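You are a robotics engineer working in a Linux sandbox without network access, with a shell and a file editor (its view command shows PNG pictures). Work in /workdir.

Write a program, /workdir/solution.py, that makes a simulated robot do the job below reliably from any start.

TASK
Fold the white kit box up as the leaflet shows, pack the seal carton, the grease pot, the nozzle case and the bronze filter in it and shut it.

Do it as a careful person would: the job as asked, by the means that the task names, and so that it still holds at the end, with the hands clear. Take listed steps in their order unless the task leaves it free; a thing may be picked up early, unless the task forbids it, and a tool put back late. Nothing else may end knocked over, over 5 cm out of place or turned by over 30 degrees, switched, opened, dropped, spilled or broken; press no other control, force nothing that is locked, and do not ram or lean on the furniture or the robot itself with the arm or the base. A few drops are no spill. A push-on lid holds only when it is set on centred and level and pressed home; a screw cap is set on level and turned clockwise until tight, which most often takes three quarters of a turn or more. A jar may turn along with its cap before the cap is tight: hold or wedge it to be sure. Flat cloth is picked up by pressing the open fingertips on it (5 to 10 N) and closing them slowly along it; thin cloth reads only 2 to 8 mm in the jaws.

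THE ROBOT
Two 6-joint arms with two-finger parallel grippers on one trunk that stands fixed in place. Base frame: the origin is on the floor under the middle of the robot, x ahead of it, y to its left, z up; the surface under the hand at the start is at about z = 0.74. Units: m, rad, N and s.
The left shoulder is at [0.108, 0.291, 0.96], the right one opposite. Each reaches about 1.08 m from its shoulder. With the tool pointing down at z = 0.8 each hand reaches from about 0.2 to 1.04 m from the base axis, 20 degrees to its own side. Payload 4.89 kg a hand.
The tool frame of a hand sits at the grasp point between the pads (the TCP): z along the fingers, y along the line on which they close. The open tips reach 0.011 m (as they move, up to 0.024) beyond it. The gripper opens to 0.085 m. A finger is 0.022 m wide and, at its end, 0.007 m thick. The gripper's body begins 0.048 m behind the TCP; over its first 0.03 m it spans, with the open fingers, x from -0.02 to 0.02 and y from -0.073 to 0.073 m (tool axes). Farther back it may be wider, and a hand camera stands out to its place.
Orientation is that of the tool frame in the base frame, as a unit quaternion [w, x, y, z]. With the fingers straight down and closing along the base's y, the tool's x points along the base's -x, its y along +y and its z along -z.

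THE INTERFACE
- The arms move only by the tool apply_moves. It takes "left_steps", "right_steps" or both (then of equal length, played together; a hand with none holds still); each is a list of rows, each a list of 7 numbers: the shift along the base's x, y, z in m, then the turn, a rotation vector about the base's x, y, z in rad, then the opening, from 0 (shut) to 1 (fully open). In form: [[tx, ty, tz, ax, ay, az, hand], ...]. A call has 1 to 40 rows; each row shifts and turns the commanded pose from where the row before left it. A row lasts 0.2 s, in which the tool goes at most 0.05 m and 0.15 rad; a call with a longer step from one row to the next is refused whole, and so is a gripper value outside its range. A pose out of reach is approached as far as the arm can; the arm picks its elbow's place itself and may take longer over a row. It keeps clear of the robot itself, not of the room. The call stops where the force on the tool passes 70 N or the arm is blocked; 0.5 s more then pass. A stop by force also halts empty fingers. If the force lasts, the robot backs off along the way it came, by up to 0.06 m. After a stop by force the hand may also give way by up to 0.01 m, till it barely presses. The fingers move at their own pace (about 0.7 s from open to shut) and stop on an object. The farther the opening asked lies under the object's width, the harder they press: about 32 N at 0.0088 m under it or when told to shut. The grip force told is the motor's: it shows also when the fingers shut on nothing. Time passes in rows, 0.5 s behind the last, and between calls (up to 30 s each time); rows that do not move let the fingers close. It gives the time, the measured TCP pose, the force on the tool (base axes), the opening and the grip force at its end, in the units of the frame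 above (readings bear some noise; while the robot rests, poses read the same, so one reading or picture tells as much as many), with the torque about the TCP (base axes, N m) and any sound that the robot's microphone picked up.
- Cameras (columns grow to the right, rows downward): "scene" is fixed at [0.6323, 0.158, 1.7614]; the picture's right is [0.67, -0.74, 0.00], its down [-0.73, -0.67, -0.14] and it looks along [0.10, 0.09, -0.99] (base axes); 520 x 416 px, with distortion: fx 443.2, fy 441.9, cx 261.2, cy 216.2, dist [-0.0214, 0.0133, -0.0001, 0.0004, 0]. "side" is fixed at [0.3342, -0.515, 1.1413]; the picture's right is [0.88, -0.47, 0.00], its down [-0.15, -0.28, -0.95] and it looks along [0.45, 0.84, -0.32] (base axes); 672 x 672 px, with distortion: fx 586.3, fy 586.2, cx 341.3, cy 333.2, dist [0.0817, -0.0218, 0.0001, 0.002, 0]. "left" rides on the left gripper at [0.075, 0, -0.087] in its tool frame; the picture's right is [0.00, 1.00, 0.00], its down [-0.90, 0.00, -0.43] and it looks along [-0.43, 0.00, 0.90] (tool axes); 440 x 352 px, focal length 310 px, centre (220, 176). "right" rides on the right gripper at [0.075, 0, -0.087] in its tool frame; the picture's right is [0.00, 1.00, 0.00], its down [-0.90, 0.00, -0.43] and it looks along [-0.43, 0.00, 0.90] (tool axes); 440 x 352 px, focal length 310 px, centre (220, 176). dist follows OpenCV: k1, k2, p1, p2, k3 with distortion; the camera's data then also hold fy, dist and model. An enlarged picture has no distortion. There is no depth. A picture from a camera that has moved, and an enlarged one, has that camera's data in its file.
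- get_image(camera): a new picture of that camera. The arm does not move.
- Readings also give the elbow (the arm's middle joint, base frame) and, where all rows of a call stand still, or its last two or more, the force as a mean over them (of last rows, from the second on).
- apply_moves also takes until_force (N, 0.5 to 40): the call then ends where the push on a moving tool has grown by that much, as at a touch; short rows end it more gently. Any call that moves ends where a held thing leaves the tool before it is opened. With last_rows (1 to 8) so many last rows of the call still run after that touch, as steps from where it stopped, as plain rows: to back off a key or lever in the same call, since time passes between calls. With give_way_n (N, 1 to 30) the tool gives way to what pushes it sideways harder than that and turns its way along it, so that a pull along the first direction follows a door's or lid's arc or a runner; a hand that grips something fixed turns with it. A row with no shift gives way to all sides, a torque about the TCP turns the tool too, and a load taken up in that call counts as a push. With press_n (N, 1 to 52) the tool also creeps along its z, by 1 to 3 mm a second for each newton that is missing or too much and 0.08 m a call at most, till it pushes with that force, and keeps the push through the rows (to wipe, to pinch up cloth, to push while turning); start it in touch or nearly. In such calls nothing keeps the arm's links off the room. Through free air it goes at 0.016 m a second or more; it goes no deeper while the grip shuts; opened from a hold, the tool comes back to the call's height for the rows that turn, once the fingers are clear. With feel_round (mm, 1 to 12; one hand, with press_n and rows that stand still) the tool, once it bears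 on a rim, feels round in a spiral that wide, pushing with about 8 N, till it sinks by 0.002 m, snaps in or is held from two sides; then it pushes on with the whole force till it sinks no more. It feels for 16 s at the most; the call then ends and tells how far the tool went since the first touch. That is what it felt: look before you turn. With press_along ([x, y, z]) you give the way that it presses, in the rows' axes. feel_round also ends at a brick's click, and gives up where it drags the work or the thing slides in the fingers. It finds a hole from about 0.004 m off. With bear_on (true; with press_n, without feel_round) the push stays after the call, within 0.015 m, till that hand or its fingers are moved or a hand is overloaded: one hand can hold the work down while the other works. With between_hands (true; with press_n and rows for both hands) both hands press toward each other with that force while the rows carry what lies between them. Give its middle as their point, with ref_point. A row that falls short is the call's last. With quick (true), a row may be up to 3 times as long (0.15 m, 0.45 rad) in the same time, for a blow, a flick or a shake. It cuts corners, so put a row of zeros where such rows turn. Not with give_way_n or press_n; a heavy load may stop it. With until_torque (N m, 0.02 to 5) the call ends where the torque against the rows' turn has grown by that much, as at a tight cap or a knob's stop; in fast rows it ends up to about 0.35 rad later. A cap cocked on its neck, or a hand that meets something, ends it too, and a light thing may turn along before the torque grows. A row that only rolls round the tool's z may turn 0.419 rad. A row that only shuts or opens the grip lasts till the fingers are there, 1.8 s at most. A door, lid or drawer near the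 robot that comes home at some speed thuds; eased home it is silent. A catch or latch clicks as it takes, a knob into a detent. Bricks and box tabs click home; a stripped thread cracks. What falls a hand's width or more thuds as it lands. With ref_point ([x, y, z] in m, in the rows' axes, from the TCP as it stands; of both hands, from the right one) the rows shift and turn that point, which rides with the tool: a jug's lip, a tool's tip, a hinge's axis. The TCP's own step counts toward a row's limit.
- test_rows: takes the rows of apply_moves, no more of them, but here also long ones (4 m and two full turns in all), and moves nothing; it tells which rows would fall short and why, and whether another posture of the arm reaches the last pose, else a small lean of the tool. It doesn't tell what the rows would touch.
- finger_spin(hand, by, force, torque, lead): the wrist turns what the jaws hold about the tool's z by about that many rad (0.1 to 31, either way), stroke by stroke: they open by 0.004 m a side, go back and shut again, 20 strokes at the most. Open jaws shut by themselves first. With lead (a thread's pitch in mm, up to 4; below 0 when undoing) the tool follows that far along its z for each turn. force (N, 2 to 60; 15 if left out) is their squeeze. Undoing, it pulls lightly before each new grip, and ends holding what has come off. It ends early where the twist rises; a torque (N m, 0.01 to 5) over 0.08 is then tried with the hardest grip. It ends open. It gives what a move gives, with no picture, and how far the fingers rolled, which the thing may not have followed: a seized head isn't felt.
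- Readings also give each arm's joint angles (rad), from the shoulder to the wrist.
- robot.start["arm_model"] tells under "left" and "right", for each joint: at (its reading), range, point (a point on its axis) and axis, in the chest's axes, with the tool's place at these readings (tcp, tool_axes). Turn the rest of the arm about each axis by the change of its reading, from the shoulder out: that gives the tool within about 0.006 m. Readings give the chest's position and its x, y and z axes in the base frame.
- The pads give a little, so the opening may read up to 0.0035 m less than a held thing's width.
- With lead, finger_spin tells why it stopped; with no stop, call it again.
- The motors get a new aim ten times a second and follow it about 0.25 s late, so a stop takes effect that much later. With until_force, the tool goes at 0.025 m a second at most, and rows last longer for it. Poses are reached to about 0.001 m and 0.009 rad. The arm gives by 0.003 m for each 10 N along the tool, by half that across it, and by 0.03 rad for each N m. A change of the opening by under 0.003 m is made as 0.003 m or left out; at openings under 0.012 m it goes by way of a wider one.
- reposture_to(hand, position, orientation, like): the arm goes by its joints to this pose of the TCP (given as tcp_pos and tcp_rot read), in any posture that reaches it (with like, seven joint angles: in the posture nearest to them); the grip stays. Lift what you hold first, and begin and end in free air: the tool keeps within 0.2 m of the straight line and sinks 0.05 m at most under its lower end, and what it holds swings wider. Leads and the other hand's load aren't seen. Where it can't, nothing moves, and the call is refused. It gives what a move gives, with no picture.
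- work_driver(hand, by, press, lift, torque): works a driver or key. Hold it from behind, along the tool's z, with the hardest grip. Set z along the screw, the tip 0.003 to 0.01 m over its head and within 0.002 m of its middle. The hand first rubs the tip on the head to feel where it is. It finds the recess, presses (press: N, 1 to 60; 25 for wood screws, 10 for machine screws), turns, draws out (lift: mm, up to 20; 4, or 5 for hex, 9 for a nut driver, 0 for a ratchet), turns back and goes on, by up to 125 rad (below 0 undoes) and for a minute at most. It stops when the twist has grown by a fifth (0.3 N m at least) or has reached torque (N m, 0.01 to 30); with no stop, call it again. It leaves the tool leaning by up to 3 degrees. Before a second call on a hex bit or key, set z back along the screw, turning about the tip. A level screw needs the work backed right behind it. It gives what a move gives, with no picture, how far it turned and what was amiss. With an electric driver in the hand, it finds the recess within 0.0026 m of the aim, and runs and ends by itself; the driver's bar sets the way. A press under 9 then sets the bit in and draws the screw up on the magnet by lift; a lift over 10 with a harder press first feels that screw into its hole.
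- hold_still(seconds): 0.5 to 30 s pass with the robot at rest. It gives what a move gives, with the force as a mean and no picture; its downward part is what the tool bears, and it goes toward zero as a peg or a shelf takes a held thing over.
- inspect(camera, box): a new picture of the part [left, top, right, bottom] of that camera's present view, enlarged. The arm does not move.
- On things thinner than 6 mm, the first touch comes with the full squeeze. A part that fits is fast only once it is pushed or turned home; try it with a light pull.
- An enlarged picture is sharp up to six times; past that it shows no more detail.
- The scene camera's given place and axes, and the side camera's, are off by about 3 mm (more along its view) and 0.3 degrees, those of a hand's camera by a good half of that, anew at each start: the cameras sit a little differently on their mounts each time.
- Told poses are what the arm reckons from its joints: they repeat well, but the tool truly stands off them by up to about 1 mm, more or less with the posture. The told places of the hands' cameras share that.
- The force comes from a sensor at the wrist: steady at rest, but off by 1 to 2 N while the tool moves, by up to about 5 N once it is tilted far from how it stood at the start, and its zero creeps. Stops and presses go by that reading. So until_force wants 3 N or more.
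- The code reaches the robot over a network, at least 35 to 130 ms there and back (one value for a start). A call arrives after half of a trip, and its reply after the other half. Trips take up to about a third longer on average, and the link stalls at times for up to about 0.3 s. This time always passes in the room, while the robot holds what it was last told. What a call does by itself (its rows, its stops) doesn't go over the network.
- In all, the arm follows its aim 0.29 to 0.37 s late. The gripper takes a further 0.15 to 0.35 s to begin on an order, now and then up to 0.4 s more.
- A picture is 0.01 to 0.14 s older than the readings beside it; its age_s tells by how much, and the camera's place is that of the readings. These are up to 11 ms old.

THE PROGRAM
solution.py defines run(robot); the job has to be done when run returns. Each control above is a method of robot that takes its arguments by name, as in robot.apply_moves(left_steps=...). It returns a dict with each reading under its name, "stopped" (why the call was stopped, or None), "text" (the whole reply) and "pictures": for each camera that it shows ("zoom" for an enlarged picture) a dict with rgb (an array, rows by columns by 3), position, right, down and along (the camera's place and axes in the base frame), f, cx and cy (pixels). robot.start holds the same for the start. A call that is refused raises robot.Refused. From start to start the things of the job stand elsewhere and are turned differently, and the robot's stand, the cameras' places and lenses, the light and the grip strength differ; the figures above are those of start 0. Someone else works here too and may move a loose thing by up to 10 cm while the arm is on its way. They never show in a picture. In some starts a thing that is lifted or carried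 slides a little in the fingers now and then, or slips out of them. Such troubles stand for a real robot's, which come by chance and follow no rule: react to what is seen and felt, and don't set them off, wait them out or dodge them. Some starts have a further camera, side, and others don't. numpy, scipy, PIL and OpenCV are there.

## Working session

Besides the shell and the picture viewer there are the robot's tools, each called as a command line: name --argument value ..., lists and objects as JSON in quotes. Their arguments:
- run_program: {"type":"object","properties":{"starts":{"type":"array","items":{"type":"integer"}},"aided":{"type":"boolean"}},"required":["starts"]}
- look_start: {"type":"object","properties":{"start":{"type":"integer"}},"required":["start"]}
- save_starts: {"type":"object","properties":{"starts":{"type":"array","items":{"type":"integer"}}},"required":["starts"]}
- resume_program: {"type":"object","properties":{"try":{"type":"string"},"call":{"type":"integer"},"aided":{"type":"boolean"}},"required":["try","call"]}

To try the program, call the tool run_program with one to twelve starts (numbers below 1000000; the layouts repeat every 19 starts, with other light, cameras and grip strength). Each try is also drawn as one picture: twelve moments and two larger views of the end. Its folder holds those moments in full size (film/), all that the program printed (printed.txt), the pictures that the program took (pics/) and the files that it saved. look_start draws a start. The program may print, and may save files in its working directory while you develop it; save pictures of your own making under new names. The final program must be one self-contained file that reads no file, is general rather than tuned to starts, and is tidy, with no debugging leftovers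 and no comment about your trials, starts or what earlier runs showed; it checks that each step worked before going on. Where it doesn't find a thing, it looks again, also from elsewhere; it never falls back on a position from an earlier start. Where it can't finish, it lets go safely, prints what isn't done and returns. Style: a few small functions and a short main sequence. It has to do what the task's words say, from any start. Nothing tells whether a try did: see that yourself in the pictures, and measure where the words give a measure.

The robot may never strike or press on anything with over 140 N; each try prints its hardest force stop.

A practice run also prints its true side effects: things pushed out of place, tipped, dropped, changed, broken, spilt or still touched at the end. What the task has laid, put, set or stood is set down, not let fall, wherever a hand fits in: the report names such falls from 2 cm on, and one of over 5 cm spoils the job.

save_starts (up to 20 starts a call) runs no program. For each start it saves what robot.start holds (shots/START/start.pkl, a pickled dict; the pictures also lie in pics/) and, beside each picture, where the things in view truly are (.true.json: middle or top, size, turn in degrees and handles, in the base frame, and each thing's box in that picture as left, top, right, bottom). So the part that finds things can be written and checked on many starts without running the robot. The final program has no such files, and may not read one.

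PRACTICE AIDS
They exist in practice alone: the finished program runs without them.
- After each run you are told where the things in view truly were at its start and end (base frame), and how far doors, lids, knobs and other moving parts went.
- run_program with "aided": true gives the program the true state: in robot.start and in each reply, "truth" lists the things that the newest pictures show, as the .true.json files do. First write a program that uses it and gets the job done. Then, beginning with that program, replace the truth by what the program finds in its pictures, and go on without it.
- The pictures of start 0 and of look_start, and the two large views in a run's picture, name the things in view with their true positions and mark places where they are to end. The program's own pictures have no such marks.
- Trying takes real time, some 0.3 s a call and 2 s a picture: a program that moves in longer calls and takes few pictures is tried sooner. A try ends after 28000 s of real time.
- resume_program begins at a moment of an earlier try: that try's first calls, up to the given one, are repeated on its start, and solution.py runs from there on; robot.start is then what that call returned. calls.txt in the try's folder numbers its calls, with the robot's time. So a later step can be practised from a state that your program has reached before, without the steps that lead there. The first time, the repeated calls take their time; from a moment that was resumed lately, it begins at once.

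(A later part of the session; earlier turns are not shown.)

```bash
cd /workdir; cat solution.py | sed -n 330,700p
```

```text
    return [name for name, (_, _, _, corners) in PANELS.items()
            if folded(name, np.insert(corners, 2, 0, axis=1), angles)[:, 2].max() < 10]


def silhouette(box, angles, eye, names=PANELS):
    """Each panel's white face as it covers the table when seen from the point eye."""
    faces = []
    for name in names:
        flat = np.array([(*corner, z) for z in (0, 3) for corner in PANELS[name][3]])
        under, over = np.split(box.world(folded(name, flat, angles)), 2)
        face = over if (over[0] - under[0]) @ (eye - over[0]) > 0 else under
        faces.append(eye[:2] + (face - eye)[:, :2] * (eye[2] - box.origin[2]) / (eye[2] - face[:, 2:]))
    return faces


def covered(faces, xs, ys):
    """Which of the cells xs by ys lie in some convex faces."""
    cells = np.zeros((len(xs), len(ys)), np.uint8)
    for face in faces:
        cv2.fillConvexPoly(cells, np.int32((face - [xs[0], ys[0]])[:, ::-1] / (xs[1] - xs[0]) * 16), 1, shift=4)
    return cells


def footprint(box, angles, xs, ys, names=PANELS):
    return covered(silhouette(box, angles, box.world([0, 0, 1e5]), names), xs, ys)


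def border(material):
    """The cells (column, row) round the large patches of a material."""
    contours = cv2.findContours(np.uint8(material > 0.5), cv2.RETR_EXTERNAL, cv2.CHAIN_APPROX_NONE)[0]
    return np.vstack([np.zeros((0, 2), int)] + [contour[:, 0] for contour in contours if len(contour) > 300])


class Sight:
    """What a picture shows of the table round the box."""

    def __init__(self, picture, near, front):
        self.eye, (x, y, z) = np.array(picture["position"]) * 1000, near.world([55, 0, 0])
        self.xs, self.ys = np.arange(max(x - 300, front + 3), x + 300), np.arange(y - 300, y + 300)
        seen = materials(picture, self.xs, self.ys, z)
        self.white, self.wood = seen["white"], seen["wood"]
        j, i = np.vstack([border(seen["card"]), border(seen["white"])]).T
        self.bare = cv2.erode(self.wood, square(7))  # without the card's brown cut edges
        bordering = cv2.dilate(self.bare, square(15))[i, j] > 0.7
        self.rim = np.c_[self.xs[i], self.ys[j]][bordering & (i > 0)]

    def agreement(self, box, angles, leeway=1):
        """How many more square mm of card than of wood lie within the box's outline."""
        cells = covered(silhouette(box, angles, self.eye), self.xs, self.ys)
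        wide, narrow = cv2.dilate(cells, square(leeway)), cv2.erode(cells, square(leeway))
        return np.vdot(self.white, wide) - np.vdot(self.wood, narrow)

    def crease(self, box, angles, name):
        """The angle of a crease at which the box's outline best parts the card from the wood."""
        def merit(angle, leeway):
            return self.agreement(box, {**angles, name: angle}, leeway) - 0.6 * abs(angle - angles.get(name, 0))

        rough = max(range(-35 if "ear" in name else 0, 111, 5), key=lambda angle: merit(angle, 5))
        return max(range(rough - 6, rough + 7), key=lambda angle: merit(angle, 1))

    def exposed(self, box, angles):
        """How many square mm of bare table show where card should lie. Raised panels can look like wood."""
        flat, upright = (covered(silhouette(box, angles, self.eye, names), self.xs, self.ys)
                         for names in (lying(angles), PANELS.keys() - lying(angles)))
        return self.bare[flat > upright].sum()

    def distances(self, box, angles):
        """How far outside the box's outline each point of the table lies, in cells of half a mm."""
        xs, ys = (np.arange(cells[0], cells[-1], 0.5) for cells in (self.xs, self.ys))
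        inside = cv2.morphologyEx(covered(silhouette(box, angles, self.eye), xs, ys), cv2.MORPH_CLOSE, square(9))
        beyond, within = (cv2.distanceTransform(cells, cv2.DIST_L2, 5) for cells in (1 - inside, inside))
        return (beyond - within + inside) / 2

    def fit(self, box, angles, scale_doubt):
        """Fit the outline to the card's rim: the share of the rim it explains, the frame, the picture's scale."""
        def misfit(v):  # v: shift, turn, blur of the rim, scale error in %
            points = np.insert(rim + (rim - self.eye[:2]) * v[4] / 100, 2, 0, axis=1)
            cells = 2 * (box.world(box.sub(*v[:3]).local(points))[:, :2] - [self.xs[0], self.ys[0]])
            return map_coordinates(distances, cells.T, float, order=1, mode="nearest") - v[3]

        rim, v = self.rim, np.array([0, 0, 0, 0.5, 0])
        for reach in (5, 2, 0.7):
            distances = self.distances(box, angles)
            rim = rim[misfit(v) < 60]
            if len(rim) < 200:
                return 0, box, 1
            v = least_squares(lambda u: np.r_[misfit(u), 0.1 * (u - v), [u[3] - 0.5, u[4] / scale_doubt] * 40], v,
                              loss="cauchy", f_scale=reach, xtol=1e-3).x
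            share, box, v[:3] = np.mean(abs(misfit(v)) < 3.5), box.sub(*v[:3]), 0
        return share, box, 1 + v[4] / 100

    def match(self, box, angles, creases, scale_doubt):
        """Measure some creases and the box's place by turns."""
        for _ in range(2):
            for name in creases:
                angles = {**angles, name: self.crease(box, angles, name)}
            share, box, scale = self.fit(box, angles, scale_doubt)
        return Match(box, angles, scale, share > 0.55 and self.exposed(box, angles) < 400)


def spot_box(pictures, angles, table):
    """The frame in which the box's footprint best matches the card in some pictures."""
    views = [materials(picture, CHART_X[::2], CHART_Y[::2], table) for picture in pictures]
    card = np.float32(np.clip(sum(seen["card"] - seen["wood"] for seen in views), -1, 1))
    cells, margin, best = np.arange(-300, 301, 4), square(9), (-np.inf, None)
    for heading in range(-180, 180, 3):
        under = np.float32(footprint(Frame(0, 0, 0, heading), angles, cells, cells))
        kernel = 2 * under - 0.8 * cv2.erode(under, margin) - cv2.dilate(under, margin)
        score = cv2.filter2D(card, -1, kernel, borderType=cv2.BORDER_CONSTANT)
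        i, j = np.unravel_index(score.argmax(), score.shape)
        if score[i, j] > best[0]:
            best = score[i, j], Frame(CHART_X[2 * i], CHART_Y[2 * j], table, heading)
    return best[1]


# ---------------------------------------------------------------- looking

ROUGH_TABLE = Frame(0, 0, 740)
FRONT_EYE = (-60, -15, 400)  # from here the front wall shows against the table


class Job:
    """The arms, and what is known of the table, the box and the parts."""

    def __init__(self, robot):
        self.arms = Arms(robot)
        self.table = ROUGH_TABLE
        self.front = self.row = self.wood = self.box = None
        self.angles, self.parts, self.offset, self.zoom = {}, {}, np.zeros(3), 1

    def rest(self):
        return {"left": self.table.tip(450, 360, 220, 180), "right": self.table.tip(450, -220, 220, 180)}

    def angle(self, crease):
        return self.angles.get(crease, 0)


def view(job, hand, x, y, height, cam=90, lean=-25):
    """A picture by a hand's camera from above x, y; it looks straight down at the default lean."""
    pose = job.table.tip(x, y, height, cam, lean, gap=85)
    pose[:3] = job.table.world([x, y, height]) - attitude(pose).apply([75, 0, -87])
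    job.arms.travel({**job.rest(), hand: pose})
    picture = job.arms.picture(hand)
    if hand == "right":
        return picture
    offset = Frame(0, 0, 0, cam - 90).world(job.offset) / 1000
    return {**picture, "position": picture["position"] + offset, "f": picture["f"] / job.zoom}


def chart(job, height=480):
    """Look over the whole table, and note where its bare wood and its edges are."""
    pictures = [view(job, hand, 620, y, height) for hand, y in (("right", -110), ("left", 150), ("left", 400))]
    wood = np.max([materials(picture, CHART_X, CHART_Y, job.table.origin[2])["wood"] for picture in pictures], axis=0)
    job.wood = cv2.medianBlur(np.uint8(wood > 0.5), 3)
    require(job.wood.mean() > 0.05, "the table is not in view")
    job.front = CHART_X[job.wood.sum(axis=1) > 60][0]
    job.row = min(CHART_Y[job.wood.sum(axis=0) > 60][-1] - 170, 470)  # farther out, the forearm would meet a wall
    return pictures


def find_parts(job):
    """Find all four parts; look from lower down and through the scene camera for any that does not show."""
    pictures = chart(job)
    for more in (lambda: [], lambda: chart(job, 380), lambda: [job.arms.picture("scene")]):
        pictures += more()
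        found = {part: spot_part(part, pictures, job.table.origin[2]) for part in PARTS}
        missing = [part.name for part, (score, _) in found.items() if score < 0.4]
        if not missing:
            job.parts = {part: place for part, (_, place) in found.items()}
            job.box = job.box or spot_box(pictures, job.angles, job.table.origin[2])
            return
    raise Setback("not found: " + ", ".join(missing))


def look(job, *creases, eye=(55, -15, 400), cam=90, lean=-25):
    """Measure the box's place and some creases, searching for the box if need be. Gives the picture's scale."""
    for shifts in ([(0, 0)], [(0, 0), (0, -10), (0, 10), (-10, 0), (10, 0)]):
        x, y, _ = job.box.world([*eye[:2], 0])
        sight = Sight(view(job, "left", min(x, 720 + 120 * unit(cam)[0]), y, eye[2], cam, lean), job.box, job.front)
        scale_doubt = 4 if job.zoom == 1 else 0.1
        matches = [sight.match(job.box.sub(*shift), job.angles, creases, scale_doubt) for shift in shifts]
        best = max(matches, key=lambda match: (match.sound, sight.agreement(match.box, match.angles)))
        if best.sound:
            job.box, job.angles = best.box, best.angles
            return best.scale
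        job.box = spot_box(chart(job) + [job.arms.picture("scene")], job.angles, job.table.origin[2])
    raise Setback("the box does not look as it should")


def look_across(job, hand, x, *creases):
    """Look at the flaps on one hand's side from the other side, so that they show against the table."""
    look(job, *creases, eye=(x, -50 * SIGN[hand], 380), cam=180 - 90 * SIGN[hand])


def calibrated(job):
    return job.zoom != 1


def calibrate(job):
    """Two opposite views of the blank tell how far the left camera's place and lens are off the told ones."""
    scale = look(job, eye=(55, 15, 400), cam=270)
    opposite = job.box.origin
    job.zoom = (scale + look(job)) / 2
    job.offset = (opposite - job.box.origin) / 2


# ---------------------------------------------------------------- touching

def lift(job, *hands, height=HIGH):
    arms, level = job.arms, job.table.origin[2] + height
    arms.travel({hand: raised(arms.aim[hand], max(level - arms.tips(hand)[2], 10)) for hand in hands}, exact=False)


def touch(job, hand, pose):
    """Bring a hand down on a surface that it should meet at this pose."""
    job.arms.move({hand: raised(pose, 30)})
    touched = job.arms.lower(hand, raised(pose, -10))
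    require(touched and abs(job.arms.aim[hand][2] - pose[2]) < 8, "a fingertip did not land where it should")


def hold_down(job, hand, pose):
    """Press the card to the table at this pose and keep pressing."""
    touch(job, hand, pose)
    job.arms.move({hand: [job.arms.aim[hand]] * 5}, press_n=30, press_along=[0, 0, -1], bear_on=True)


def table_known(job):
    return job.table is not ROUGH_TABLE


def feel_table(job):
    """Find the table's height with a fingertip."""
    chart(job)
    pose = free_spot(job).tip(0, 0, 0, 180)
    job.arms.travel({"left": [raised(pose, HIGH), raised(pose, 40)]})
    require(job.arms.lower("left", raised(pose, -30)), "the table is not felt")
    job.table = Frame(0, 0, job.arms.tips("left")[2] + 0.3)
    lift(job, "left")


def let_go(job):
    """Set down and release whatever is held, and take both hands up."""
    arms = job.arms
    for hand in HANDS:
        if arms.gap(hand) > arms.aim[hand][6] + 2:
            if arms.gap(hand) > 15:
                arms.lower(hand, raised(arms.aim[hand], -80))
            arms.grip(hand, min(arms.gap(hand) + 20, 85))
    lift(job, *HANDS, height=200 if job.angle("back wall") > 20 else HIGH)


# ---------------------------------------------------------------- moving the parts

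def free_spot(job):
    """A bare place in the row that runs along the table's left side."""
    room = cv2.distanceTransform(np.uint8(job.wood | (CHART_X < job.front + 6)[:, None]), cv2.DIST_L2, 5) * 2
    room = np.minimum(room[:, np.searchsorted(CHART_Y, job.row)], 62)
    room[(CHART_X < job.front + 50) | (CHART_X > min(job.front + 390, 910))] = 0
    return job.table.sub(CHART_X[room.argmax()], job.row)


def obstacles(job):
    """The cells of the chart where something stands."""
    card = footprint(job.box, job.angles, CHART_X, CHART_Y, lying(job.angles))
    card = cv2.erode(card, square(9)) if job.angle("front wall") > 45 else cv2.dilate(card, square(9))
    return cv2.morphologyEx(np.uint8(~(job.wood | card).astype(bool) & (CHART_X > job.front + 6)[:, None]),
                            cv2.MORPH_OPEN, square(3))


def choose_grasp(job, part, packing):
    """The left hand's camera heading, lean and the width between its pads that best clear the neighbours."""
    place, blocked, options = job.parts[part], obstacles(job), []
    shoulder = np.array(job.arms.robot.start["arm_model"]["left"]["point"][0][:2]) * 1000
    for turn in range(0, 360, 90 if part.length > part.width else 15):
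        cam, width = (place.heading + turn) % 360, part.length if turn % 180 else part.width
        out, along = np.meshgrid(np.arange(width / 2 + 10, 74, 2), np.arange(-18, 19, 3))
        out, along = np.r_[out, -out].ravel(), np.r_[along, along].ravel()
        x, y, _ = place.sub(0, 0, turn).world(np.c_[along, out, 0 * out]).T
        hits = blocked[np.searchsorted(CHART_X[:-1], x), np.searchsorted(CHART_Y[:-1], y)]
        crowding = np.mean(hits * np.where(abs(out) < width / 2 + 22, 40, 10))
        for lean in (0, 20, 35):
            wrist = place.origin[:2] + 262 * np.sin(np.radians(lean)) * unit(cam)
            if 45 <= cam <= 315 and wrist[1] < job.row + 12 and np.linalg.norm(wrist - shoulder) < 880:
                awkward = (width > part.width) * (2 if packing else 0.15) + lean / 200 + abs(cam - 225) / 2000
                options.append((crowding + awkward, cam, lean, width))
    require(options, f"the {part.name} is out of reach")
    return min(options)[1:]


def carry(job, part, packing=False):
    """Take a part to its berth in the box, or else to the row. It stays as low as it can on the way."""
    arms, place = job.arms, job.parts[part]
    cam, lean, width = choose_grasp(job, part, packing)

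    def over(frame, height, heading, gap=width - 8):
        low_corner = 11 * np.sin(np.radians(lean))
        return opened(Frame(*frame.origin).tip(0, 0, 6 + low_corner + height, heading, lean, gap=width), gap)

    wide = min(width + 24, 85)
    arms.travel({"left": [over(place, HIGH, cam, wide), over(place, 50, cam, wide)]})
    score, seen = match_part(part, arms.picture("left"), place, 12)
    require(score > 0.3 and abs(wrap(seen.heading - place.heading, 180)) < 15, f"the {part.name} is not where it was")
    require(not arms.lower("left", over(seen, 0, cam, wide)), f"the fingers met something over the {part.name}")
    require(abs(arms.grip("left", width - 8) - width + 1) < 4, f"the {part.name} is not held squarely")

    if packing and width == part.width and lean <= 20:
        goal, turned = job.box.sub(*part.berth), job.box.heading + 180
    else:
        goal, turned = free_spot(job), 270 if width == part.width else 180
    halt = job.table.sub(goal.origin[0], min(job.box.origin[1] + 150, job.row - 90))
    height = 52 if packing else 30
    low = 30 if seen.origin[1] > halt.origin[1] else height
    arms.move({"left": [over(seen, low, cam), over(halt, low, cam), over(halt, low, turned),
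                        over(halt, height, turned), over(goal, height, turned)]}, step=25, laden=True)
    arms.lower("left", over(goal, -8, turned))
    if arms.aim["left"][2] > over(goal, 15, turned)[2]:
        arms.move({"left": [over(goal, height, turned), over(halt, height, turned)]}, step=25)
        raise Setback(f"something is in the way of the {part.name}")
    arms.grip("left", min(width + 14, 85))
    lift(job, "left")


def parts_in_the_way(job):
    return sorted((part for part in PARTS if job.parts[part].origin[1] < job.row - 25),
                  key=lambda part: -job.parts[part].origin[1])


def parts_aside(job):
    find_parts(job)
    return not parts_in_the_way(job)


def set_a_part_aside(job):
    carry(job, parts_in_the_way(job)[0])


def parts_to_pack(job):
    return [part for part in PARTS if np.linalg.norm(job.box.local(job.parts[part].origin)[:2] - part.berth) > 12]


def parts_packed(job):
    find_parts(job)
    look(job, "back wall", "lid", eye=FRONT_EYE)
    return not parts_to_pack(job)


def pack_a_part(job):
    carry(job, parts_to_pack(job)[0], packing=True)


# ---------------------------------------------------------------- sliding the blank into place

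def work_place(job):
    """Where both hands reach all round the box, with its front wall's flap over the table's edge."""
    return job.table.sub(max(job.front + 84, 490), 160)


def blank_in_place(job):
    look(job)
    x, y, _ = work_place(job).local(job.box.origin)
    return abs(x) < 4 and abs(y) < 8 and abs(wrap(job.box.heading)) < 3


def slide_blank(job):
    """Press two fingertips on the blank and slide it. A large turn is made in the middle of the table."""
    arms, start = job.arms, np.array([*job.box.origin[:2], wrap(job.box.heading)])
    if abs(start[2]) < 36:
        error = [*work_place(job).origin[:2], 0] - start
        overshoot = np.clip(error, [-2, -2, -3], [2, 2, 3])  # the fingertips slip a little
        turn, way = error[2], np.linspace(start, start + error + overshoot, 5)
    else:
```

```bash
cd /workdir; cat solution.py | sed -n 700,1030p
```

```text
    else:
        turn, middle = np.clip(-start[2], -70, 70), np.array([job.front + 160, job.row - 285])
        way = [start] + [[*middle - 57 * unit(heading), heading] for heading in start[2] + np.linspace(0, turn, 9)]
    spread = 95 * unit(100 - turn / 2 - start[2])
    paths = {}
    for hand in HANDS:
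        spots = [job.table.sub(*place).sub(*([15, 0] + SIGN[hand] * spread), -start[2] - turn / 2) for place in way]
        paths[hand] = np.array([spot.tip(0, 0, 7, 135 * SIGN[hand], 20) for spot in spots])
    arms.travel({hand: raised(paths[hand][0], HIGH) for hand in HANDS})
    for hand in HANDS:
        touch(job, hand, paths[hand][0])
    arms.move({hand: raised(path, arms.aim[hand][2] - 5 - path[0, 2]) for hand, path in paths.items()}, step=12)
    job.box = job.table.sub(*way[-1])
    lift(job, *HANDS)


# ---------------------------------------------------------------- folding

def underside(angle, radius):
    """A point (out, up) from a crease on the outer face of its flap."""
    return radius * unit(angle) + 1.5 * unit(angle - 90) + [0, 1.5]


def push(job, hand, flap, cam, points, step=10, roll=0):
    """Lead the near lower edge of the upright closed fingers through points (out, up) from a crease."""
    half = 6.5 if cam else 11
    job.arms.move({hand: [flap.tip(out + half, 0, up, cam, roll=roll) for out, up in points]}, step=step)


def peel(job, hand, flap, cam, length, bite=18, to=52, overhang=False):
    """Raise a flat flap: press the fingers' back against its edge, and swing the edge up by friction.

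    The fingertips rest on the table. Beside a flap that overhangs it they go lower, where they are thicker.
    """
    arms = job.arms
    flap = flap.sub(7 * overhang, 0)
    push(job, hand, flap, cam, [(length + 8, 20)], step=40)
    zero = arms.force(hand)

    def pressure():
        return flap.turn.inv().apply(arms.force(hand) - zero)[0]

    touched = arms.lower(hand, flap.tip(length + 14.5, 0, -14, cam))
    level = flap.local(arms.tips(hand))[2] - 0.8
    require((touched or overhang) and level < 2, "a fingertip did not land beside the flap")
    out = length - 3
    for _ in range(5):
        push(job, hand, flap, cam, [(out, level)], step=3)
        if pressure() > bite - 2:
            break
        out -= min(5, (bite - pressure()) / 2.5)
    edge = flap.local(arms.tips(hand))[0] - 6.5
    if edge > length - 7 or overhang:  # else the flap was off the table already
        require(pressure() > bite - 4 and edge < length + 7, "the flap's edge is not felt")
        inward, low = edge - out, level
        for angle in to * np.array([0.04, 0.1, 0.18, 0.3, 0.45, 0.62, 0.8, 1]):
            out, level = edge * unit(angle) + [-inward, low]
            push(job, hand, flap, cam, [(out, level)], step=4)
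            require(pressure() > 1.5 or angle > 25, "the flap slipped off the fingers")
            inward += max(0, (bite - 2) * (1 - angle / to) - pressure()) / 2.5
    push(job, hand, flap, cam, [(length + 10, level), (length + 10, max(level, 30))])


def take_hold(job, hand, hover, holder):
    """Bring a hand to its hover pose, and hold the card down with the other."""
    job.arms.travel({hand: hover, OTHER[hand]: raised(holder, HIGH)})
    hold_down(job, OTHER[hand], holder)


def side_up(job, hand):
    look_across(job, hand, 40, hand + " side")
    return job.angle(hand + " side") > 82


def fold_side(job, hand):
    """Card springs back, so the side is bent nearly flat and held there a while."""
    s, flap = SIGN[hand], job.box.sub(0, 86.5 * SIGN[hand], 90 * SIGN[hand])
    take_hold(job, hand, flap.tip(60, 0, 90, 90 * s), job.box.tip(0, -43 * s, 5, -90 * s, 17, gap=42))
    if job.angle(hand + " side") < 65:
        peel(job, hand, flap, 90 * s, 43.5)
    push(job, hand, flap, 0, [(54, 34), (54, 12)], step=40)
    push(job, hand, flap, 0, [(28, 14)] + [underside(a, 33) for a in (60, 75, 90, 105, 120, 135, 145, 158)])
    job.arms.wait(10)
    push(job, hand, flap, 0, [underside(a, 33) for a in (140, 120, 100, 80, 60)] + [(30, 30)])
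    job.angles.update({hand + " side": 90, hand + " front ear": -20, hand + " back ear": -20})
    lift(job, *HANDS)


def ears_in(job, hand):
    look_across(job, hand, -90, hand + " front ear")
    look_across(job, hand, 60, hand + " side", hand + " back ear")
    return min(job.angle(hand + " front ear"), job.angle(hand + " back ear")) > 55


def fold_ears(job, hand):
    """Sweep each ear round its crease, rising so that it clears the base's slots, then set the side upright."""
    arms, box, s = job.arms, job.box, SIGN[hand]
    take_hold(job, hand, box.tip(-94, 135 * s, 90, 90 * s), box.tip(0, -43 * s, 5, -90 * s, 17, gap=42))
    for ear, end in ((hand + " front ear", -1), (hand + " back ear", 1)):
        def at(along, inward, z):
            return box.tip(end * (66 + along), s * (86.5 - inward), z, 90 * s)

        def arc(*angles):
            return [at(*38 * unit(a), np.interp(a, [10, 90, 110, 140], [11, 18, 18, 14])) for a in angles]

        if job.angle(ear) <= 55:
            arms.move({hand: [at(28, -48, 65), at(28, -48, 11)]})
            caught = arms.move({hand: arc(-30, -10, 10, 30, 50, 70, 90, 110, 125)}, step=15, until_force=7)
            require(not caught, "an ear caught on the base")
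            arms.move({hand: arc(151, 151)}, step=10)
            arms.move({hand: arc(120, 95, 70, 40) + [at(32, 26, 65)]}, step=30)
            job.angles[ear] = 86
    arms.move({hand: [box.tip(0, 118 * s, z, 90 * s) for z in (65, 25)]})
    arms.move({hand: [box.tip(0, y * s, 25, 90 * s) for y in (96.5, 96.5, 96.5, 118)]}, step=8)
    lift(job, *HANDS)


def front_locked(job):
    look(job, "front wall", eye=FRONT_EYE)
    return job.arms.clicks > 0 and job.angle("front wall") > 80


def roll_front_wall(job):
    """Raise the front flap and curl its inner wall over the ears; it springs half back."""
    arms, box = job.arms, job.box
    take_hold(job, "right", box.tip(-180, -10, 70, -90), box.tip(22, 5, 8, 45, 30))
    peel(job, "right", box.sub(-69, -10, 180), 90, 91.5, bite=11, to=64, overhang=True)
    arms.move({"right": box.tip(-178, -10, 28, -90)})
    arms.move({"right": [box.tip(x, -10, z, -90) for x, z in ((-154, 33), (-140, 48), (-120, 61), (-98, 68))]}, step=12)
    curl = [(-80, 72, 3), (-66, 71, 6), (-54, 66, 10), (-43, 59, 10), (-32, 56, 10), (-23, 55, 10), (-25, 54, 10),
            (-27, 53, 10), (-29, 52, 10), (-29, 47, 10), (-29, 42, 10), (-30, 36, 10), (-32, 31, 10), (-35, 26, 10),
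            (-37, 20, 5), (-40, 16, 0)]
    arms.move({"right": [box.tip(x, -10, z, -90, roll=-tilt) for x, z, tilt in curl]}, step=4)
    arms.wait(4)
    arms.move({"right": [box.tip(x, -10, z, -90, roll=-10) for x, z in ((-25, 25), (-25, 60), (-50, 100))]}, step=10)
    job.angles.update({"front wall": 51, "wall top": 56, "inner wall": 34})


def squeeze_front_wall(job):
    """Slip the open fingers down over the curled wall and close them on its two layers."""
    arms = job.arms

    def astride(x, z, tilt, gap):
        return job.box.tip(x, -10, z, -90, roll=-tilt, gap=gap, beside=(0, gap / 2))

    arms.move({"right": [astride(-106, 90, 25, 68)] * 5 + [astride(-106, 30, 25, 68)]}, step=20)
    for way in [(-88, 34, 25, 68), (-72, 38, 25, 55), (-71, 38, 25, 40), (-71, 36, 15, 40), (-71, 30, 10, 39),
                (-71, 22, 6, 37), (-71, 14, 3, 34), (-71, 7, 0, 33)]:
        arms.move({"right": [astride(*way)] * 3}, step=8)
    lift(job, "left", height=90)
    for gap in (27, 22, 17, 11):
        arms.move({"right": [astride(-71, 7, 0, gap)] * 4})
    thickness = arms.grip("right", 0)
    arms.move({"right": raised(arms.aim["right"], -4)}, step=2)
    arms.grip("right", 30)
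    lift(job, "right", height=70)
    require(7 < thickness < 12, "the inner wall did not come down")
    job.angles.update(dict.fromkeys(["front wall", "wall top", "inner wall", "left front ear", "right front ear"], 90))


def fold_front_wall(job):
    """Roll the front wall over the ears, then press on its top until the tabs click."""
    if job.angle("front wall") <= 80 or job.angle("inner wall") < 90:
        look(job)
        job.arms.clicks = 0
        roll_front_wall(job)
        squeeze_front_wall(job)
    arms, box = job.arms, job.box
    for y in (0, 45, -45):
        arms.travel({"right": [box.tip(-62, y, 70, -90)] * 4, "left": [box.tip(60, 200, HIGH, 90)] * 4})
        arms.move({"right": [box.tip(-62, y, z, -90) for z in (50, 35, 35, 35, 55)]}, step=2)
        if arms.clicks > 1:
            break
    lift(job, "right")


def wing_up(job, hand):
    look_across(job, hand, 110, hand + " wing")
    return job.angle(hand + " wing") > 88


def fold_wing(job, hand):
    """The wing is pressed flat on the lid, from where it springs back to just past upright."""
    arms, s, flap = job.arms, SIGN[hand], job.box.sub(168, 82 * SIGN[hand], 90 * SIGN[hand])
    take_hold(job, hand, flap.tip(52, 0, 70, 90 * s), job.box.tip(168, -45 * s, 5, -90 * s, 17, gap=42))
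    again = job.angle(hand + " wing") > 70
    if job.angle(hand + " wing") < 65:
        peel(job, hand, flap, 90 * s, 35.5)
    push(job, hand, flap, 0, [(46, 30), (46, 10)], step=40, roll=8 * s)
    push(job, hand, flap, 0, [(22, 11)] + [underside(a, 25) for a in range(60, 166, 15)], roll=8 * s)
    arms.move({hand: [arms.aim[hand]] * (40 if again else 10)}, press_n=22)
    push(job, hand, flap, 0, [underside(a, 25) for a in range(150, 69, -20)] + [(25, 30), (25, 60)], roll=8 * s)
    job.angles[hand + " wing"] = 95
    lift(job, *HANDS, height=90)


def tuck_up(job):
    look(job, "tuck", eye=(220, 0, 330), cam=315)
    return job.angle("tuck") > 32


def fold_tuck(job):
    """The tuck is creased only lightly: its spring against the front wall is what keeps the lid shut."""
    flap = job.box.sub(240, 35)
    take_hold(job, "left", flap.tip(48, 0, 65, 90), job.box.tip(185, 10, 8, -135, 30))
    peel(job, "left", flap, 90, 35.5)
    push(job, "left", flap, 90, [(44, 10), (22, 11)] + [underside(a, 25) for a in range(60, 121, 15)])
    push(job, "left", flap, 90, [underside(a, 25) for a in (100, 80, 60)] + [(35, 30), (35, 60)])
    job.angles["tuck"] = 56
    lift(job, *HANDS, height=70)


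def lid_up(job):
    look(job, "back wall", "lid")
    return job.angle("back wall") > 25


def raise_lid(job):
    """Take the left wing, and swing the back wall upright by it for a while."""
    arms, box = job.arms, job.box

    def on_wing(wall, slope, gap, back=0):
        x, z = [69, 1.5] + 44 * unit(wall) + 37 * unit(slope) + 14 * unit(slope + 90) + back * unit(slope + 85)
        return box.tip(x, 80.5, z, 180, slope - 20, 4, gap)

    wall, slope = job.angle("back wall"), job.angle("back wall") + job.angle("lid")
    take_hold(job, "left", on_wing(wall, slope, 30, 60), box.tip(20, -4, 8, -135, 25))
    arms.move({"left": on_wing(wall, slope, 30)}, step=20)
    require(arms.grip("left", 0) > 0.5, "the wing is not between the fingers")
    arms.move({"left": [on_wing(a, 0.82 * a, 0) for a in np.linspace(wall, 88, 10)]}, step=6, turn=4)
    arms.wait(5)
    arms.move({"left": [on_wing(a, 71, 0) for a in (75, 60, 50)]}, step=8, turn=4)
    arms.grip("left", 30)
    arms.move({"left": on_wing(50, 71, 30, 60)})
    job.angles.update({"back wall": 41, "lid": 5})
    lift(job, "right", height=70)
    arms.travel({"right": box.tip(-20, -130, HIGH, -135, 25)})
    lift(job, "left", height=200)


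# ---------------------------------------------------------------- shutting

def lid_shut(job):
    if job.angle("back wall") < 70:
        look(job, "back wall", "lid", eye=FRONT_EYE)
        return False
    look(job, "lid", eye=(-40, 220, 280), lean=15)
    return job.angle("lid") > 84


def shut_lid(job):
    """The left hand brings the lid over and pins its crease; the right one steadies the box, then feeds the tuck in."""
    arms, box = job.arms, job.box

    def before(x, z):
        return box.tip(x, -10, z, 180, 30, 10, beside=(-11, 0))

    def behind(x, z, lean=0):
        return box.tip(x, 10, z, 180, -lean, -10, beside=(11, 0))

    def on_crease(slope, deep):
        x, z = [70, 45.5 - deep] + 5 * unit(180 - slope) + 1.5 * unit(90 - slope)
        return box.tip(x, 10, z + 1, 180, -slope, -10)

    arms.travel({"right": [before(-64, 100)] * 2, "left": [box.tip(150, 40, 230, 180, 0, -10), behind(240, 200)]})
    touch(job, "right", before(-64, 44))
    arms.move({"right": raised(arms.aim["right"], -9), "left": behind(235, 90)})
    arms.move({"left": [behind(*way) for way in [(200, 100), (160, 122), (130, 135), (100, 143), (70, 145), (35, 135),
                                                 (15, 105, 5), (25, 75, 12), (42, 60, 20)]]}, step=10)
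    arms.move({"left": [on_crease(22, 0), on_crease(22, 10)]}, step=4)
    job.angles.update({"back wall": 90, "lid": 70})
    arms.move({"right": raised(arms.aim["right"], 12)}, step=4)
    arms.travel({"right": [before(-100, 60), before(-100, 100), before(-76, 100)]})
    arms.move({"right": [before(-64, 83), before(-56, 77), before(-48, 74)]}, step=3)
    arms.move({"right": [before(-47, 68), before(-48, 62), before(-50, 56)],
               "left": [on_crease(slope, 10) for slope in (19, 16, 13)]}, step=2)
    arms.move({"left": on_crease(9, 12)}, step=2, turn=1)
    arms.move({"right": [before(-80, 62), before(-100, 120)]}, step=20)
    arms.move({"left": on_crease(3, 12)}, step=2, turn=1)
    arms.move({"right": [box.tip(-35, -10, z, 180, 30, 10) for z in (100, 70)]})
    arms.move({"right": box.tip(-35, -10, 52, 180, 30, 10)}, step=3)
    arms.move({"left": [raised(arms.aim["left"], 14), box.tip(100, 20, 140, 180, 0, -10)]}, step=10)
    job.angles.update({"lid": 90, "tuck": 90})
    lift(job, "right")


# ---------------------------------------------------------------- the job

def achieve(job, what, done, act, *args, tries=4):
    """Look, and act until what is seen shows the step done."""
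    for tries_left in range(tries, -1, -1):
        try:
            if done(job, *args):
                return
            if tries_left:
                act(job, *args)
        except Setback as trouble:
            print(f"Trouble ({what}): {trouble}.")
            with suppress(Setback):
                let_go(job)
    raise Setback(what)


def run(robot):
    job = Job(robot)
    try:
        achieve(job, "find the table", table_known, feel_table)
        achieve(job, "set the parts aside", parts_aside, set_a_part_aside, tries=9)
        achieve(job, "slide the blank into place", blank_in_place, slide_blank, tries=10)
        achieve(job, "calibrate the camera", calibrated, calibrate)
        for hand in ("right", "left"):
            achieve(job, f"fold the {hand} side up", side_up, fold_side, hand)
        for hand in ("right", "left"):
            achieve(job, f"fold the {hand} ears in", ears_in, fold_ears, hand)
        achieve(job, "lock the front wall", front_locked, fold_front_wall)
        for hand in ("right", "left"):
            achieve(job, f"fold the {hand} wing up", wing_up, fold_wing, hand)
        achieve(job, "fold the tuck up", tuck_up, fold_tuck)
        achieve(job, "raise the lid", lid_up, raise_lid)
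        achieve(job, "pack the parts", parts_packed, pack_a_part, tries=12)
        achieve(job, "shut the lid", lid_shut, shut_lid)
        print("The box is folded, packed and shut.")
    except Setback as trouble:
        print(f"Not done: {trouble}, and all that follows it.")
    with suppress(Setback):
        job.arms.travel(job.rest())
```

```bash
cd /workdir; sed -n 90,200p runs/068_start1001/calls.txt | tr '\n' ';'; ls runs/068_start1001 runs/068_start1001/film; ls runs/068_start1001/pics | head -60 | tr '\n' ' '
```

```text
90 232.5 s apply_moves;91 236.2 s apply_moves;92 240.3 s apply_moves;93 242.1 s apply_moves;94 245.0 s apply_moves;95 245.1 s get_image;96 248.6 s apply_moves;97 250.0 s apply_moves;98 253.5 s apply_moves;99 254.8 s apply_moves;100 258.4 s apply_moves;101 260.9 s apply_moves;102 262.7 s apply_moves;103 265.6 s apply_moves;104 265.7 s get_image;105 269.1 s apply_moves;106 270.5 s apply_moves;107 273.9 s apply_moves;108 275.2 s apply_moves;109 278.9 s apply_moves;110 280.6 s apply_moves;111 282.4 s apply_moves;112 285.3 s apply_moves;113 285.4 s get_image;114 291.5 s apply_moves;115 291.6 s get_image;116 297.9 s apply_moves;117 297.9 s get_image;118 304.1 s apply_moves;119 304.2 s get_image;120 310.2 s apply_moves;121 311.6 s apply_moves;122 315.0 s apply_moves;123 316.7 s apply_moves;124 317.9 s apply_moves;125 320.8 s apply_moves;126 322.3 s apply_moves;127 323.5 s apply_moves;128 324.4 s apply_moves;129 325.4 s apply_moves;130 326.3 s apply_moves;131 327.3 s apply_moves;132 328.4 s apply_moves;133 329.6 s apply_moves;134 330.8 s apply_moves;135 331.9 s apply_moves;136 333.1 s apply_moves;137 334.8 s apply_moves;138 338.2 s apply_moves;139 341.3 s apply_moves;140 351.9 s hold_still;141 355.2 s apply_moves;142 356.5 s apply_moves;143 357.9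 s apply_moves;144 363.6 s apply_moves;145 363.7 s get_image;146 370.0 s apply_moves;147 370.1 s get_image;148 373.9 s apply_moves;149 375.3 s apply_moves;150 378.9 s apply_moves;151 381.3 s apply_moves;152 382.6 s apply_moves;153 385.4 s apply_moves;154 386.9 s apply_moves;155 388.1 s apply_moves;156 389.0 s apply_moves;157 390.0 s apply_moves;158 390.9 s apply_moves;159 391.9 s apply_moves;160 393.0 s apply_moves;161 394.2 s apply_moves;162 395.3 s apply_moves;163 396.5 s apply_moves;164 397.6 s apply_moves;165 399.4 s apply_moves;166 402.9 s apply_moves;167 406.1 s apply_moves;168 416.6 s hold_still;169 419.8 s apply_moves;170 421.1 s apply_moves;171 422.5 s apply_moves;172 426.0 s apply_moves;173 426.1 s get_image;174 432.4 s apply_moves;175 432.4 s get_image;176 434.8 s apply_moves;177 434.8 s get_image;178 441.0 s apply_moves;179 442.4 s apply_moves;180 445.7 s apply_moves;181 447.5 s apply_moves;182 449.5 s apply_moves;183 455.7 s apply_moves;184 457.1 s apply_moves;185 460.0 s apply_moves;186 462.3 s apply_moves;187 468.4 s apply_moves;188 469.7 s apply_moves;189 471.7 s apply_moves;190 473.2 s apply_moves;191 475.6 s apply_moves;192 476.9 s apply_moves;193 479.2 s apply_moves;194 485.0 s apply_moves;195 485.1 s get_image;196 487.4 s apply_moves;197 487.4 s get_image;198 493.9 s apply_moves;199 494.0 s get_image;200 496.3 s apply_moves;runs/068_start1001:
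calls.txt
film
film.png
pics
printed.txt
solution.py

runs/068_start1001/film:
00_0s.png
01_46s.png
02_82s.png
03_124s.png
04_182s.png
05_258s.png
06_374s.png
07_521s.png
08_718s.png
09_840s.png
10_992s.png
11_1115s.png
000_left.json 000_left.png 000_right.json 000_right.png 000_scene.json 000_scene.png 000_side.json 000_side.png 002_right.json 002_right.png 005_left.json 005_left.png 007_left.json 007_left.png 014_right.json 014_right.png 017_left.json 017_left.png 019_left.json 019_left.png 022_left.json 022_left.png 034_right.json 034_right.png 036_left.json 036_left.png 039_left.json 039_left.png 042_left.json 042_left.png 054_right.json 054_right.png 056_left.json 056_left.png 059_left.json 059_left.png 062_left.json 062_left.png 072_right.json 072_right.png 075_left.json 075_left.png 077_left.json 077_left.png 080_left.json 080_left.png 091_left.json 091_left.png 102_left.json 102_left.png 113_left.json 113_left.png 124_left.json 124_left.png 134_left.json 134_left.png 144_left.json 144_left.png 147_left.json 147_left.png 
```

```bash
cd /workdir/work; cat src/d2.py; cat mk.sh; cat fin.sh; cat fs.py; cat lg
```

```text
_achieve = achieve
def achieve(job, what, *a, **k):
    log('==', what)
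    try: _achieve(job, what, *a, **{**k, 'tries': k.get('tries', 2)})
    finally: _pickle.dump((job.table.origin, job.front, job.row, job.box and (job.box.origin, job.box.heading), job.angles, job.offset, job.zoom), open('state_%d.pkl' % job.arms.robot.n, 'wb'))
    if what == STOP_AFTER: raise Setback('dev stop')
#!/bin/bash
# dev build: program + optional dev snippet + logging wrapper
cd /workdir/work/src; cat p1.py p2a.py p2b.py p2d.py p3.py p4.py $1 wrap.py > /workdir/solution.py; python3 -m py_compile /workdir/solution.py && python3 -m pyflakes /workdir/solution.py 2>/dev/null | head; rm -rf /workdir/__pycache__
#!/bin/bash
cd /workdir/work/src; cat p1.py p2a.py p2b.py p2d.py p3.py p4.py | grep -v "^ *log(" | python3 -c "import sys;print(sys.stdin.read().rstrip())" > /workdir/solution.py
python3 -m py_compile /workdir/solution.py; python3 -m pyflakes /workdir/solution.py 2>/dev/null; rm -rf /workdir/__pycache__; awk 'length>120{print FILENAME": "FNR": "length}' /workdir/solution.py; wc -l /workdir/solution.py
import re,sys,glob,collections,numpy as np
for pat in sys.argv[1:]:
  for f in sorted(glob.glob(f'/workdir/runs/{pat}*/log.txt')):
    m=collections.defaultdict(float); sec=''; notes=[]
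    for l in open(f):
        if l.startswith('=='): sec=l[3:].strip()
        for a in re.findall(r'F\((\S+) (\S+) (\S+)\)',l):
            k=l.split()[2].split('<'); k=[x for x in k if x not in('travel','push','lower','achieve','grip','wait','_run_module_as_main')]
            k=k[0] if k else '?'
            m[k]=max(m[k],np.linalg.norm(np.float32(a)))
        if 'short' in l or 'PRINT' in l or ('STOP' in l and 'touch' not in l.split('STOP')[1] and 'left the tool' not in l) or ('heard' in l and 'click' not in l): notes.append(sec+': '+l[:12]+l.split('|')[-1].strip()[-150:])
    print(f.split('/')[-2], ' '.join('%s=%.0f'%(k,v) for k,v in m.items() if v>12)); [print('    ',n) for n in notes]
#!/bin/bash
# lg RUN [from-pattern] [n lines]
f=$(ls -d /workdir/runs/$1*)/log.txt
grep -v "travel<view\|PIC\|touch<hold\|lower<touch\|travel<take\|travel<lift\|travel<slide\|touch<slide" $f | sed 's/<achieve//g; s/<_run_module_as_main//; s/<fold_front_wall//; s/stopped in row//; s/; the commanded pose.*//' | awk -v p="$2" 'index($0,p){on=1} on' | cut -c1-${W:-150} | head -${3:-60}
```

View /workdir/runs/068_start1001/film.png

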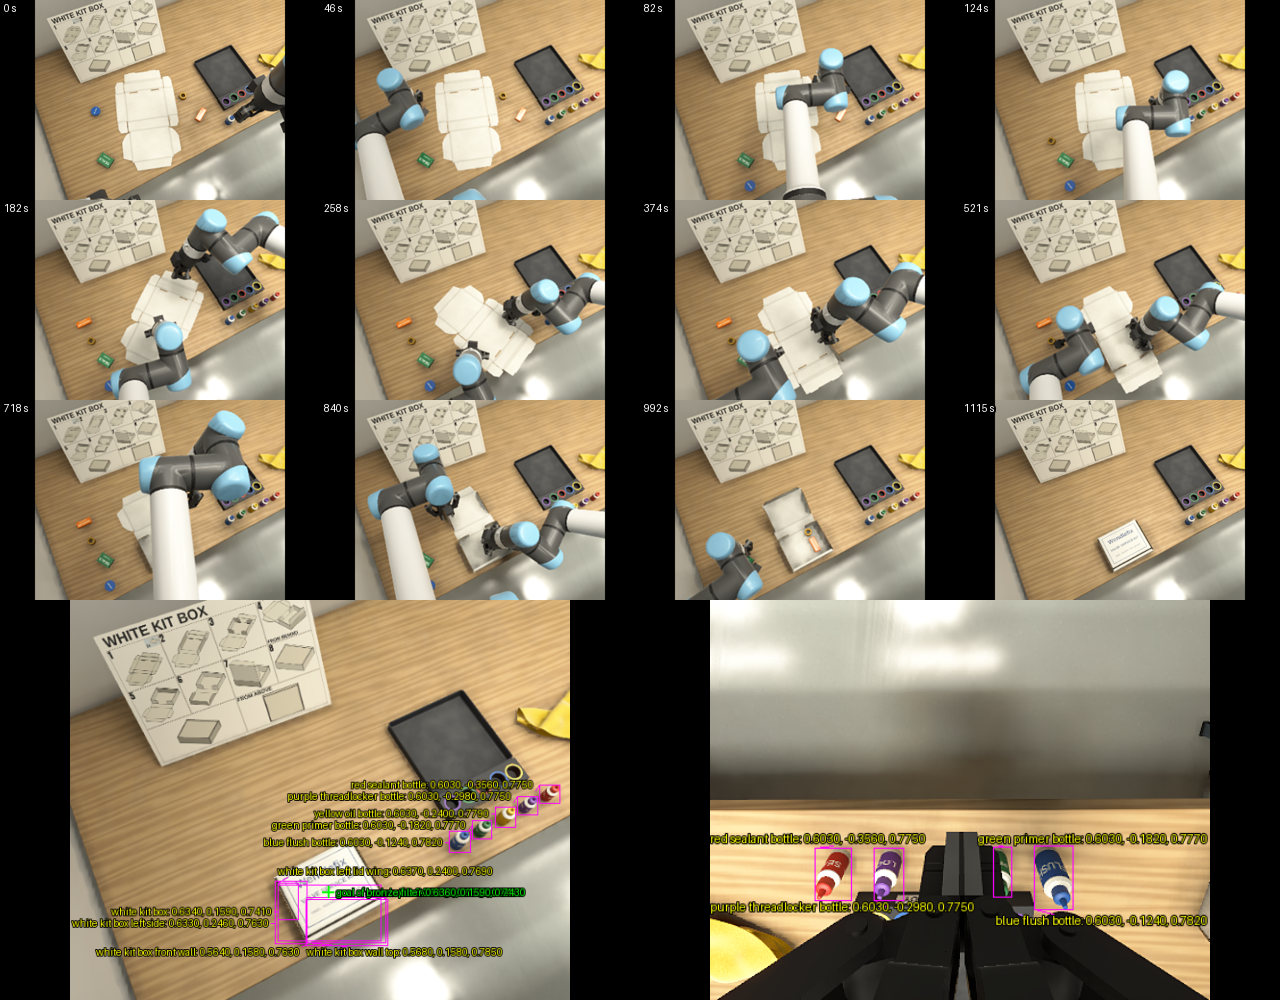

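```bash
cd /workdir/work/src; (cat d2.py; echo 'STOP_AFTER = "slide the blank into place"') > d.py; ../mk.sh d.py; cat wrap.py
```

```text
# ======== development wrapper (not part of the final program) ========
import pickle as _pickle, inspect as _inspect, builtins as _b, traceback as _tb
_log = open('log.txt', 'w')
def log(*a): _log.write(' '.join(map(str, a)) + '\n'); _log.flush()
def print(*a): log('PRINT', *a); _b.print(*a)
_SH = {'left front ear':'LFE','right front ear':'RFE','left back ear':'LBE','right back ear':'RBE','left side':'LS','right side':'RS','front wall':'FW','wall top':'WT','inner wall':'IW','back wall':'BW','right lid wing':'RW','left lid wing':'LW','lid flap':'TK','lid':'LID'}
class Spy:
    def __init__(s, robot):
        s.robot, s.start, s.Refused, s.T, s.n, s.pics, s.last = robot, robot.start, robot.Refused, {}, 0, [], {}
        s.note(robot.start)
    def note(s, r):
        for t in r.get('truth', []) or []: s.T[t['name']] = t
    def __getattr__(s, name):
        def call(**kw):
            r = getattr(s.robot, name)(**kw); s.n += 1; s.note(r)
            who = '<'.join([f.function for f in _inspect.stack()[1:10] if f.function not in ('move','picture','call','run','<module>','_run_code','_run_module_code','run_path','call','<lambda>')][:3])
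            out = '%d %.0fs %s' % (s.n, r.get('time_s', 0), who)
            if name in ('get_image', 'inspect'):
                for k, p in r['pictures'].items(): s.pics.append((s.n, who, k, p, {t['name']: t for t in r.get('truth', []) or []}))
                out += ' PIC%d %s' % (len(s.pics) - 1, kw['camera'])
            t = s.T.get('white kit box')
            F = Frame(t['centre'][0] * 1000, t['centre'][1] * 1000, 740, t['yaw'] + 90) if t else Frame(0, 0, 740)
            for h in HANDS:
                if h + '_steps' in kw:
                    R = Rotation.from_quat(np.roll(r[h + '_tcp_rot'], -1)); g = r[h + '_finger_gap'] * 1000
                    out += ' %s(%.0f %.0f %.1f)F(%.0f %.0f %.0f)g%.0f' % (h[0].upper(), *F.local(np.array(r[h + '_tcp_pos']) * 1000 + R.apply([0, 0, finger_length(g)])), *F.turn.inv().apply(r[h + '_ft_force']), g)
            now = {_SH.get(n[14:], n): '%.0f' % x['now'] for n, x in s.T.items() if 'now' in x}
            if t: now['box'] = '(%.0f,%.0f,%.0f,t%.0f)' % (t['centre'][0] * 1000, t['centre'][1] * 1000, wrap(t['yaw'] + 90), t['tilt'])
            for n in ('seal carton', 'grease pot', 'nozzle case', 'bronze filter'):
                if n in s.T: x = s.T[n]; now[n.split()[1]] = '(%.0f,%.0f,%.0f,y%.0f,t%.0f)' % (*(np.array(x['centre']) * 1000 - [0, 0, 740]), x['yaw'], x['tilt'])
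            out += ' | ' + ' '.join('%s=%s' % (k, v) for k, v in now.items() if s.last.get(k, '0').replace('-0', '0') != v.replace('-0', '0')); s.last = now
            if r.get('stopped'): out += ' STOP:' + ('touch' if 'changed by' in r['stopped'] else r['stopped'][:110])
            ex = [l[:160] for l in r.get('text', '').split('\n') if l and not l.startswith(('left_', 'right_', 'time_s', 'chest', 'left joints', 'right joints', 'stop', 'the call', 'picture'))]
            log(out, *(ex if name == 'apply_moves' else []))
            return r
        return call
_run = run
def run(robot):
    spy = Spy(robot)
    try: (dev if 'dev' in globals() else _run)(spy)
    except Exception: print(_tb.format_exc()[-900:])
    _pickle.dump(spy.pics, open('pics.pkl', 'wb'))
```

run_program --starts '[1001]' --aided true

```text
start 1001: the program ran to its end; ended at 316 s after 125 calls; force stops 0; side effects: none; picture: runs/069_start1001/film.png
truly, at the start (base frame, m): white kit box middle [0.837, 0.146, 0.742], turned 71.0 degrees; seal carton middle [0.692, 0.394, 0.749], turned 32.0 degrees; white kit box inside top [0.835, 0.147, 0.743], turned 71.0 degrees; grease pot middle [0.901, 0.353, 0.75], turned 134.0 degrees; nozzle case middle [0.683, -0.038, 0.749], turned 120.0 degrees; bronze filter middle [0.792, -0.012, 0.751], turned 145.0 degrees; blue flush bottle middle [0.603, -0.124, 0.782], turned 22.0 degrees; green primer bottle middle [0.603, -0.182, 0.777], turned 22.0 degrees; yellow oil bottle middle [0.603, -0.24, 0.779], turned 22.0 degrees; white kit box lid flap middle [0.594, 0.23, 0.741], turned to 0.0 degrees (shut 90.0, open 0.0); purple threadlocker bottle middle [0.603, -0.298, 0.775], turned 22.0 degrees; white kit box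 right lid wing middle [0.7, 0.297, 0.741], turned to 0.0 degrees (shut 90.0, open 0.0); white kit box left lid wing middle [0.636, 0.112, 0.741], turned to 0.0 degrees (shut 90.0, open 0.0); white kit box left back ear middle [0.717, 0.074, 0.742], turned to 0.0 degrees (shut 90.0, open 0.0); white kit box lid middle [0.67, 0.204, 0.741], turned to 0.0 degrees (shut 90.0, open 0.0); black caddy middle [0.785, -0.24, 0.753], turned 0.0 degrees
truly, at the end (base frame, m): white kit box middle [0.627, 0.157, 0.741], turned -91.0 degrees; seal carton middle [0.692, 0.394, 0.749], turned 32.0 degrees; white kit box inside top [0.629, 0.157, 0.743], turned -91.0 degrees; grease pot middle [0.593, 0.416, 0.75], turned -166.0 degrees; nozzle case middle [0.872, 0.414, 0.749], turned 90.0 degrees; bronze filter middle [0.786, 0.415, 0.751], turned -170.0 degrees; yellow oil bottle middle [0.603, -0.24, 0.779], turned 22.0 degrees; green primer bottle middle [0.603, -0.182, 0.777], turned 22.0 degrees; white kit box left front ear middle [0.536, 0.267, 0.742], turned to 1.0 degrees (shut 90.0, open 0.0); purple threadlocker bottle middle [0.603, -0.298, 0.775], turned 22.0 degrees; blue flush bottle middle [0.603, -0.124, 0.782], turned 22.0 degrees; red sealant bottle middle [0.603, -0.356, 0.775], turned 22.0 degrees; white kit box left side middle [0.629, 0.265, 0.741], turned to -0.0 degrees (shut 90.0, open 0.0); white kit box inner wall middle [0.487, 0.16, 0.742], turned to 0.0 degrees (shut 90.0, open 0.0); white kit box wall top middle [0.512, 0.159, 0.742], turned to 0.1 degrees (shut 90.0, open 0.0); white kit box front wall middle [0.536, 0.159, 0.742], turned to -0.0 degrees (shut 90.0, open 0.0)
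truly, parts that move: white kit box lid flap turns from 90 (shut) to 0 (open) degrees: 0 at the start, 0 to 0.1 on the way, 0.1 at the end; white kit box right lid wing turns from 90 (shut) to 0 (open) degrees: 0 at the start, 0 to 0.6 on the way, 0.6 at the end; white kit box left lid wing turns from 90 (shut) to 0 (open) degrees: 0 at the start, 0 to 0.9 on the way, 0.8 at the end; white kit box left back ear turns from 90 (shut) to 0 (open) degrees: 0 at the start, 0 to 1.4 on the way, 1.4 at the end; white kit box lid turns from 90 (shut) to 0 (open) degrees: 0 at the start, 0 to 0.1 on the way, -0 at the end; white kit box right back ear turns from 90 (shut) to 0 (open) degrees: 0 at the start, 0 to 0.4 on the way, 0.4 at the end; white kit box back wall turns from 90 (shut) to 0 (open) degrees: -0 at the start, -0.1 to 0.1 on the way, 0 at the end; white kit box right side turns from 90 (shut) to 0 (open) degrees: -0 at the start, -0 to 0.3 on the way, 0 at the end
Trouble (set the parts aside): the bronze filter is not held squarely.
Not done: dev stop, and all that follows it.
```

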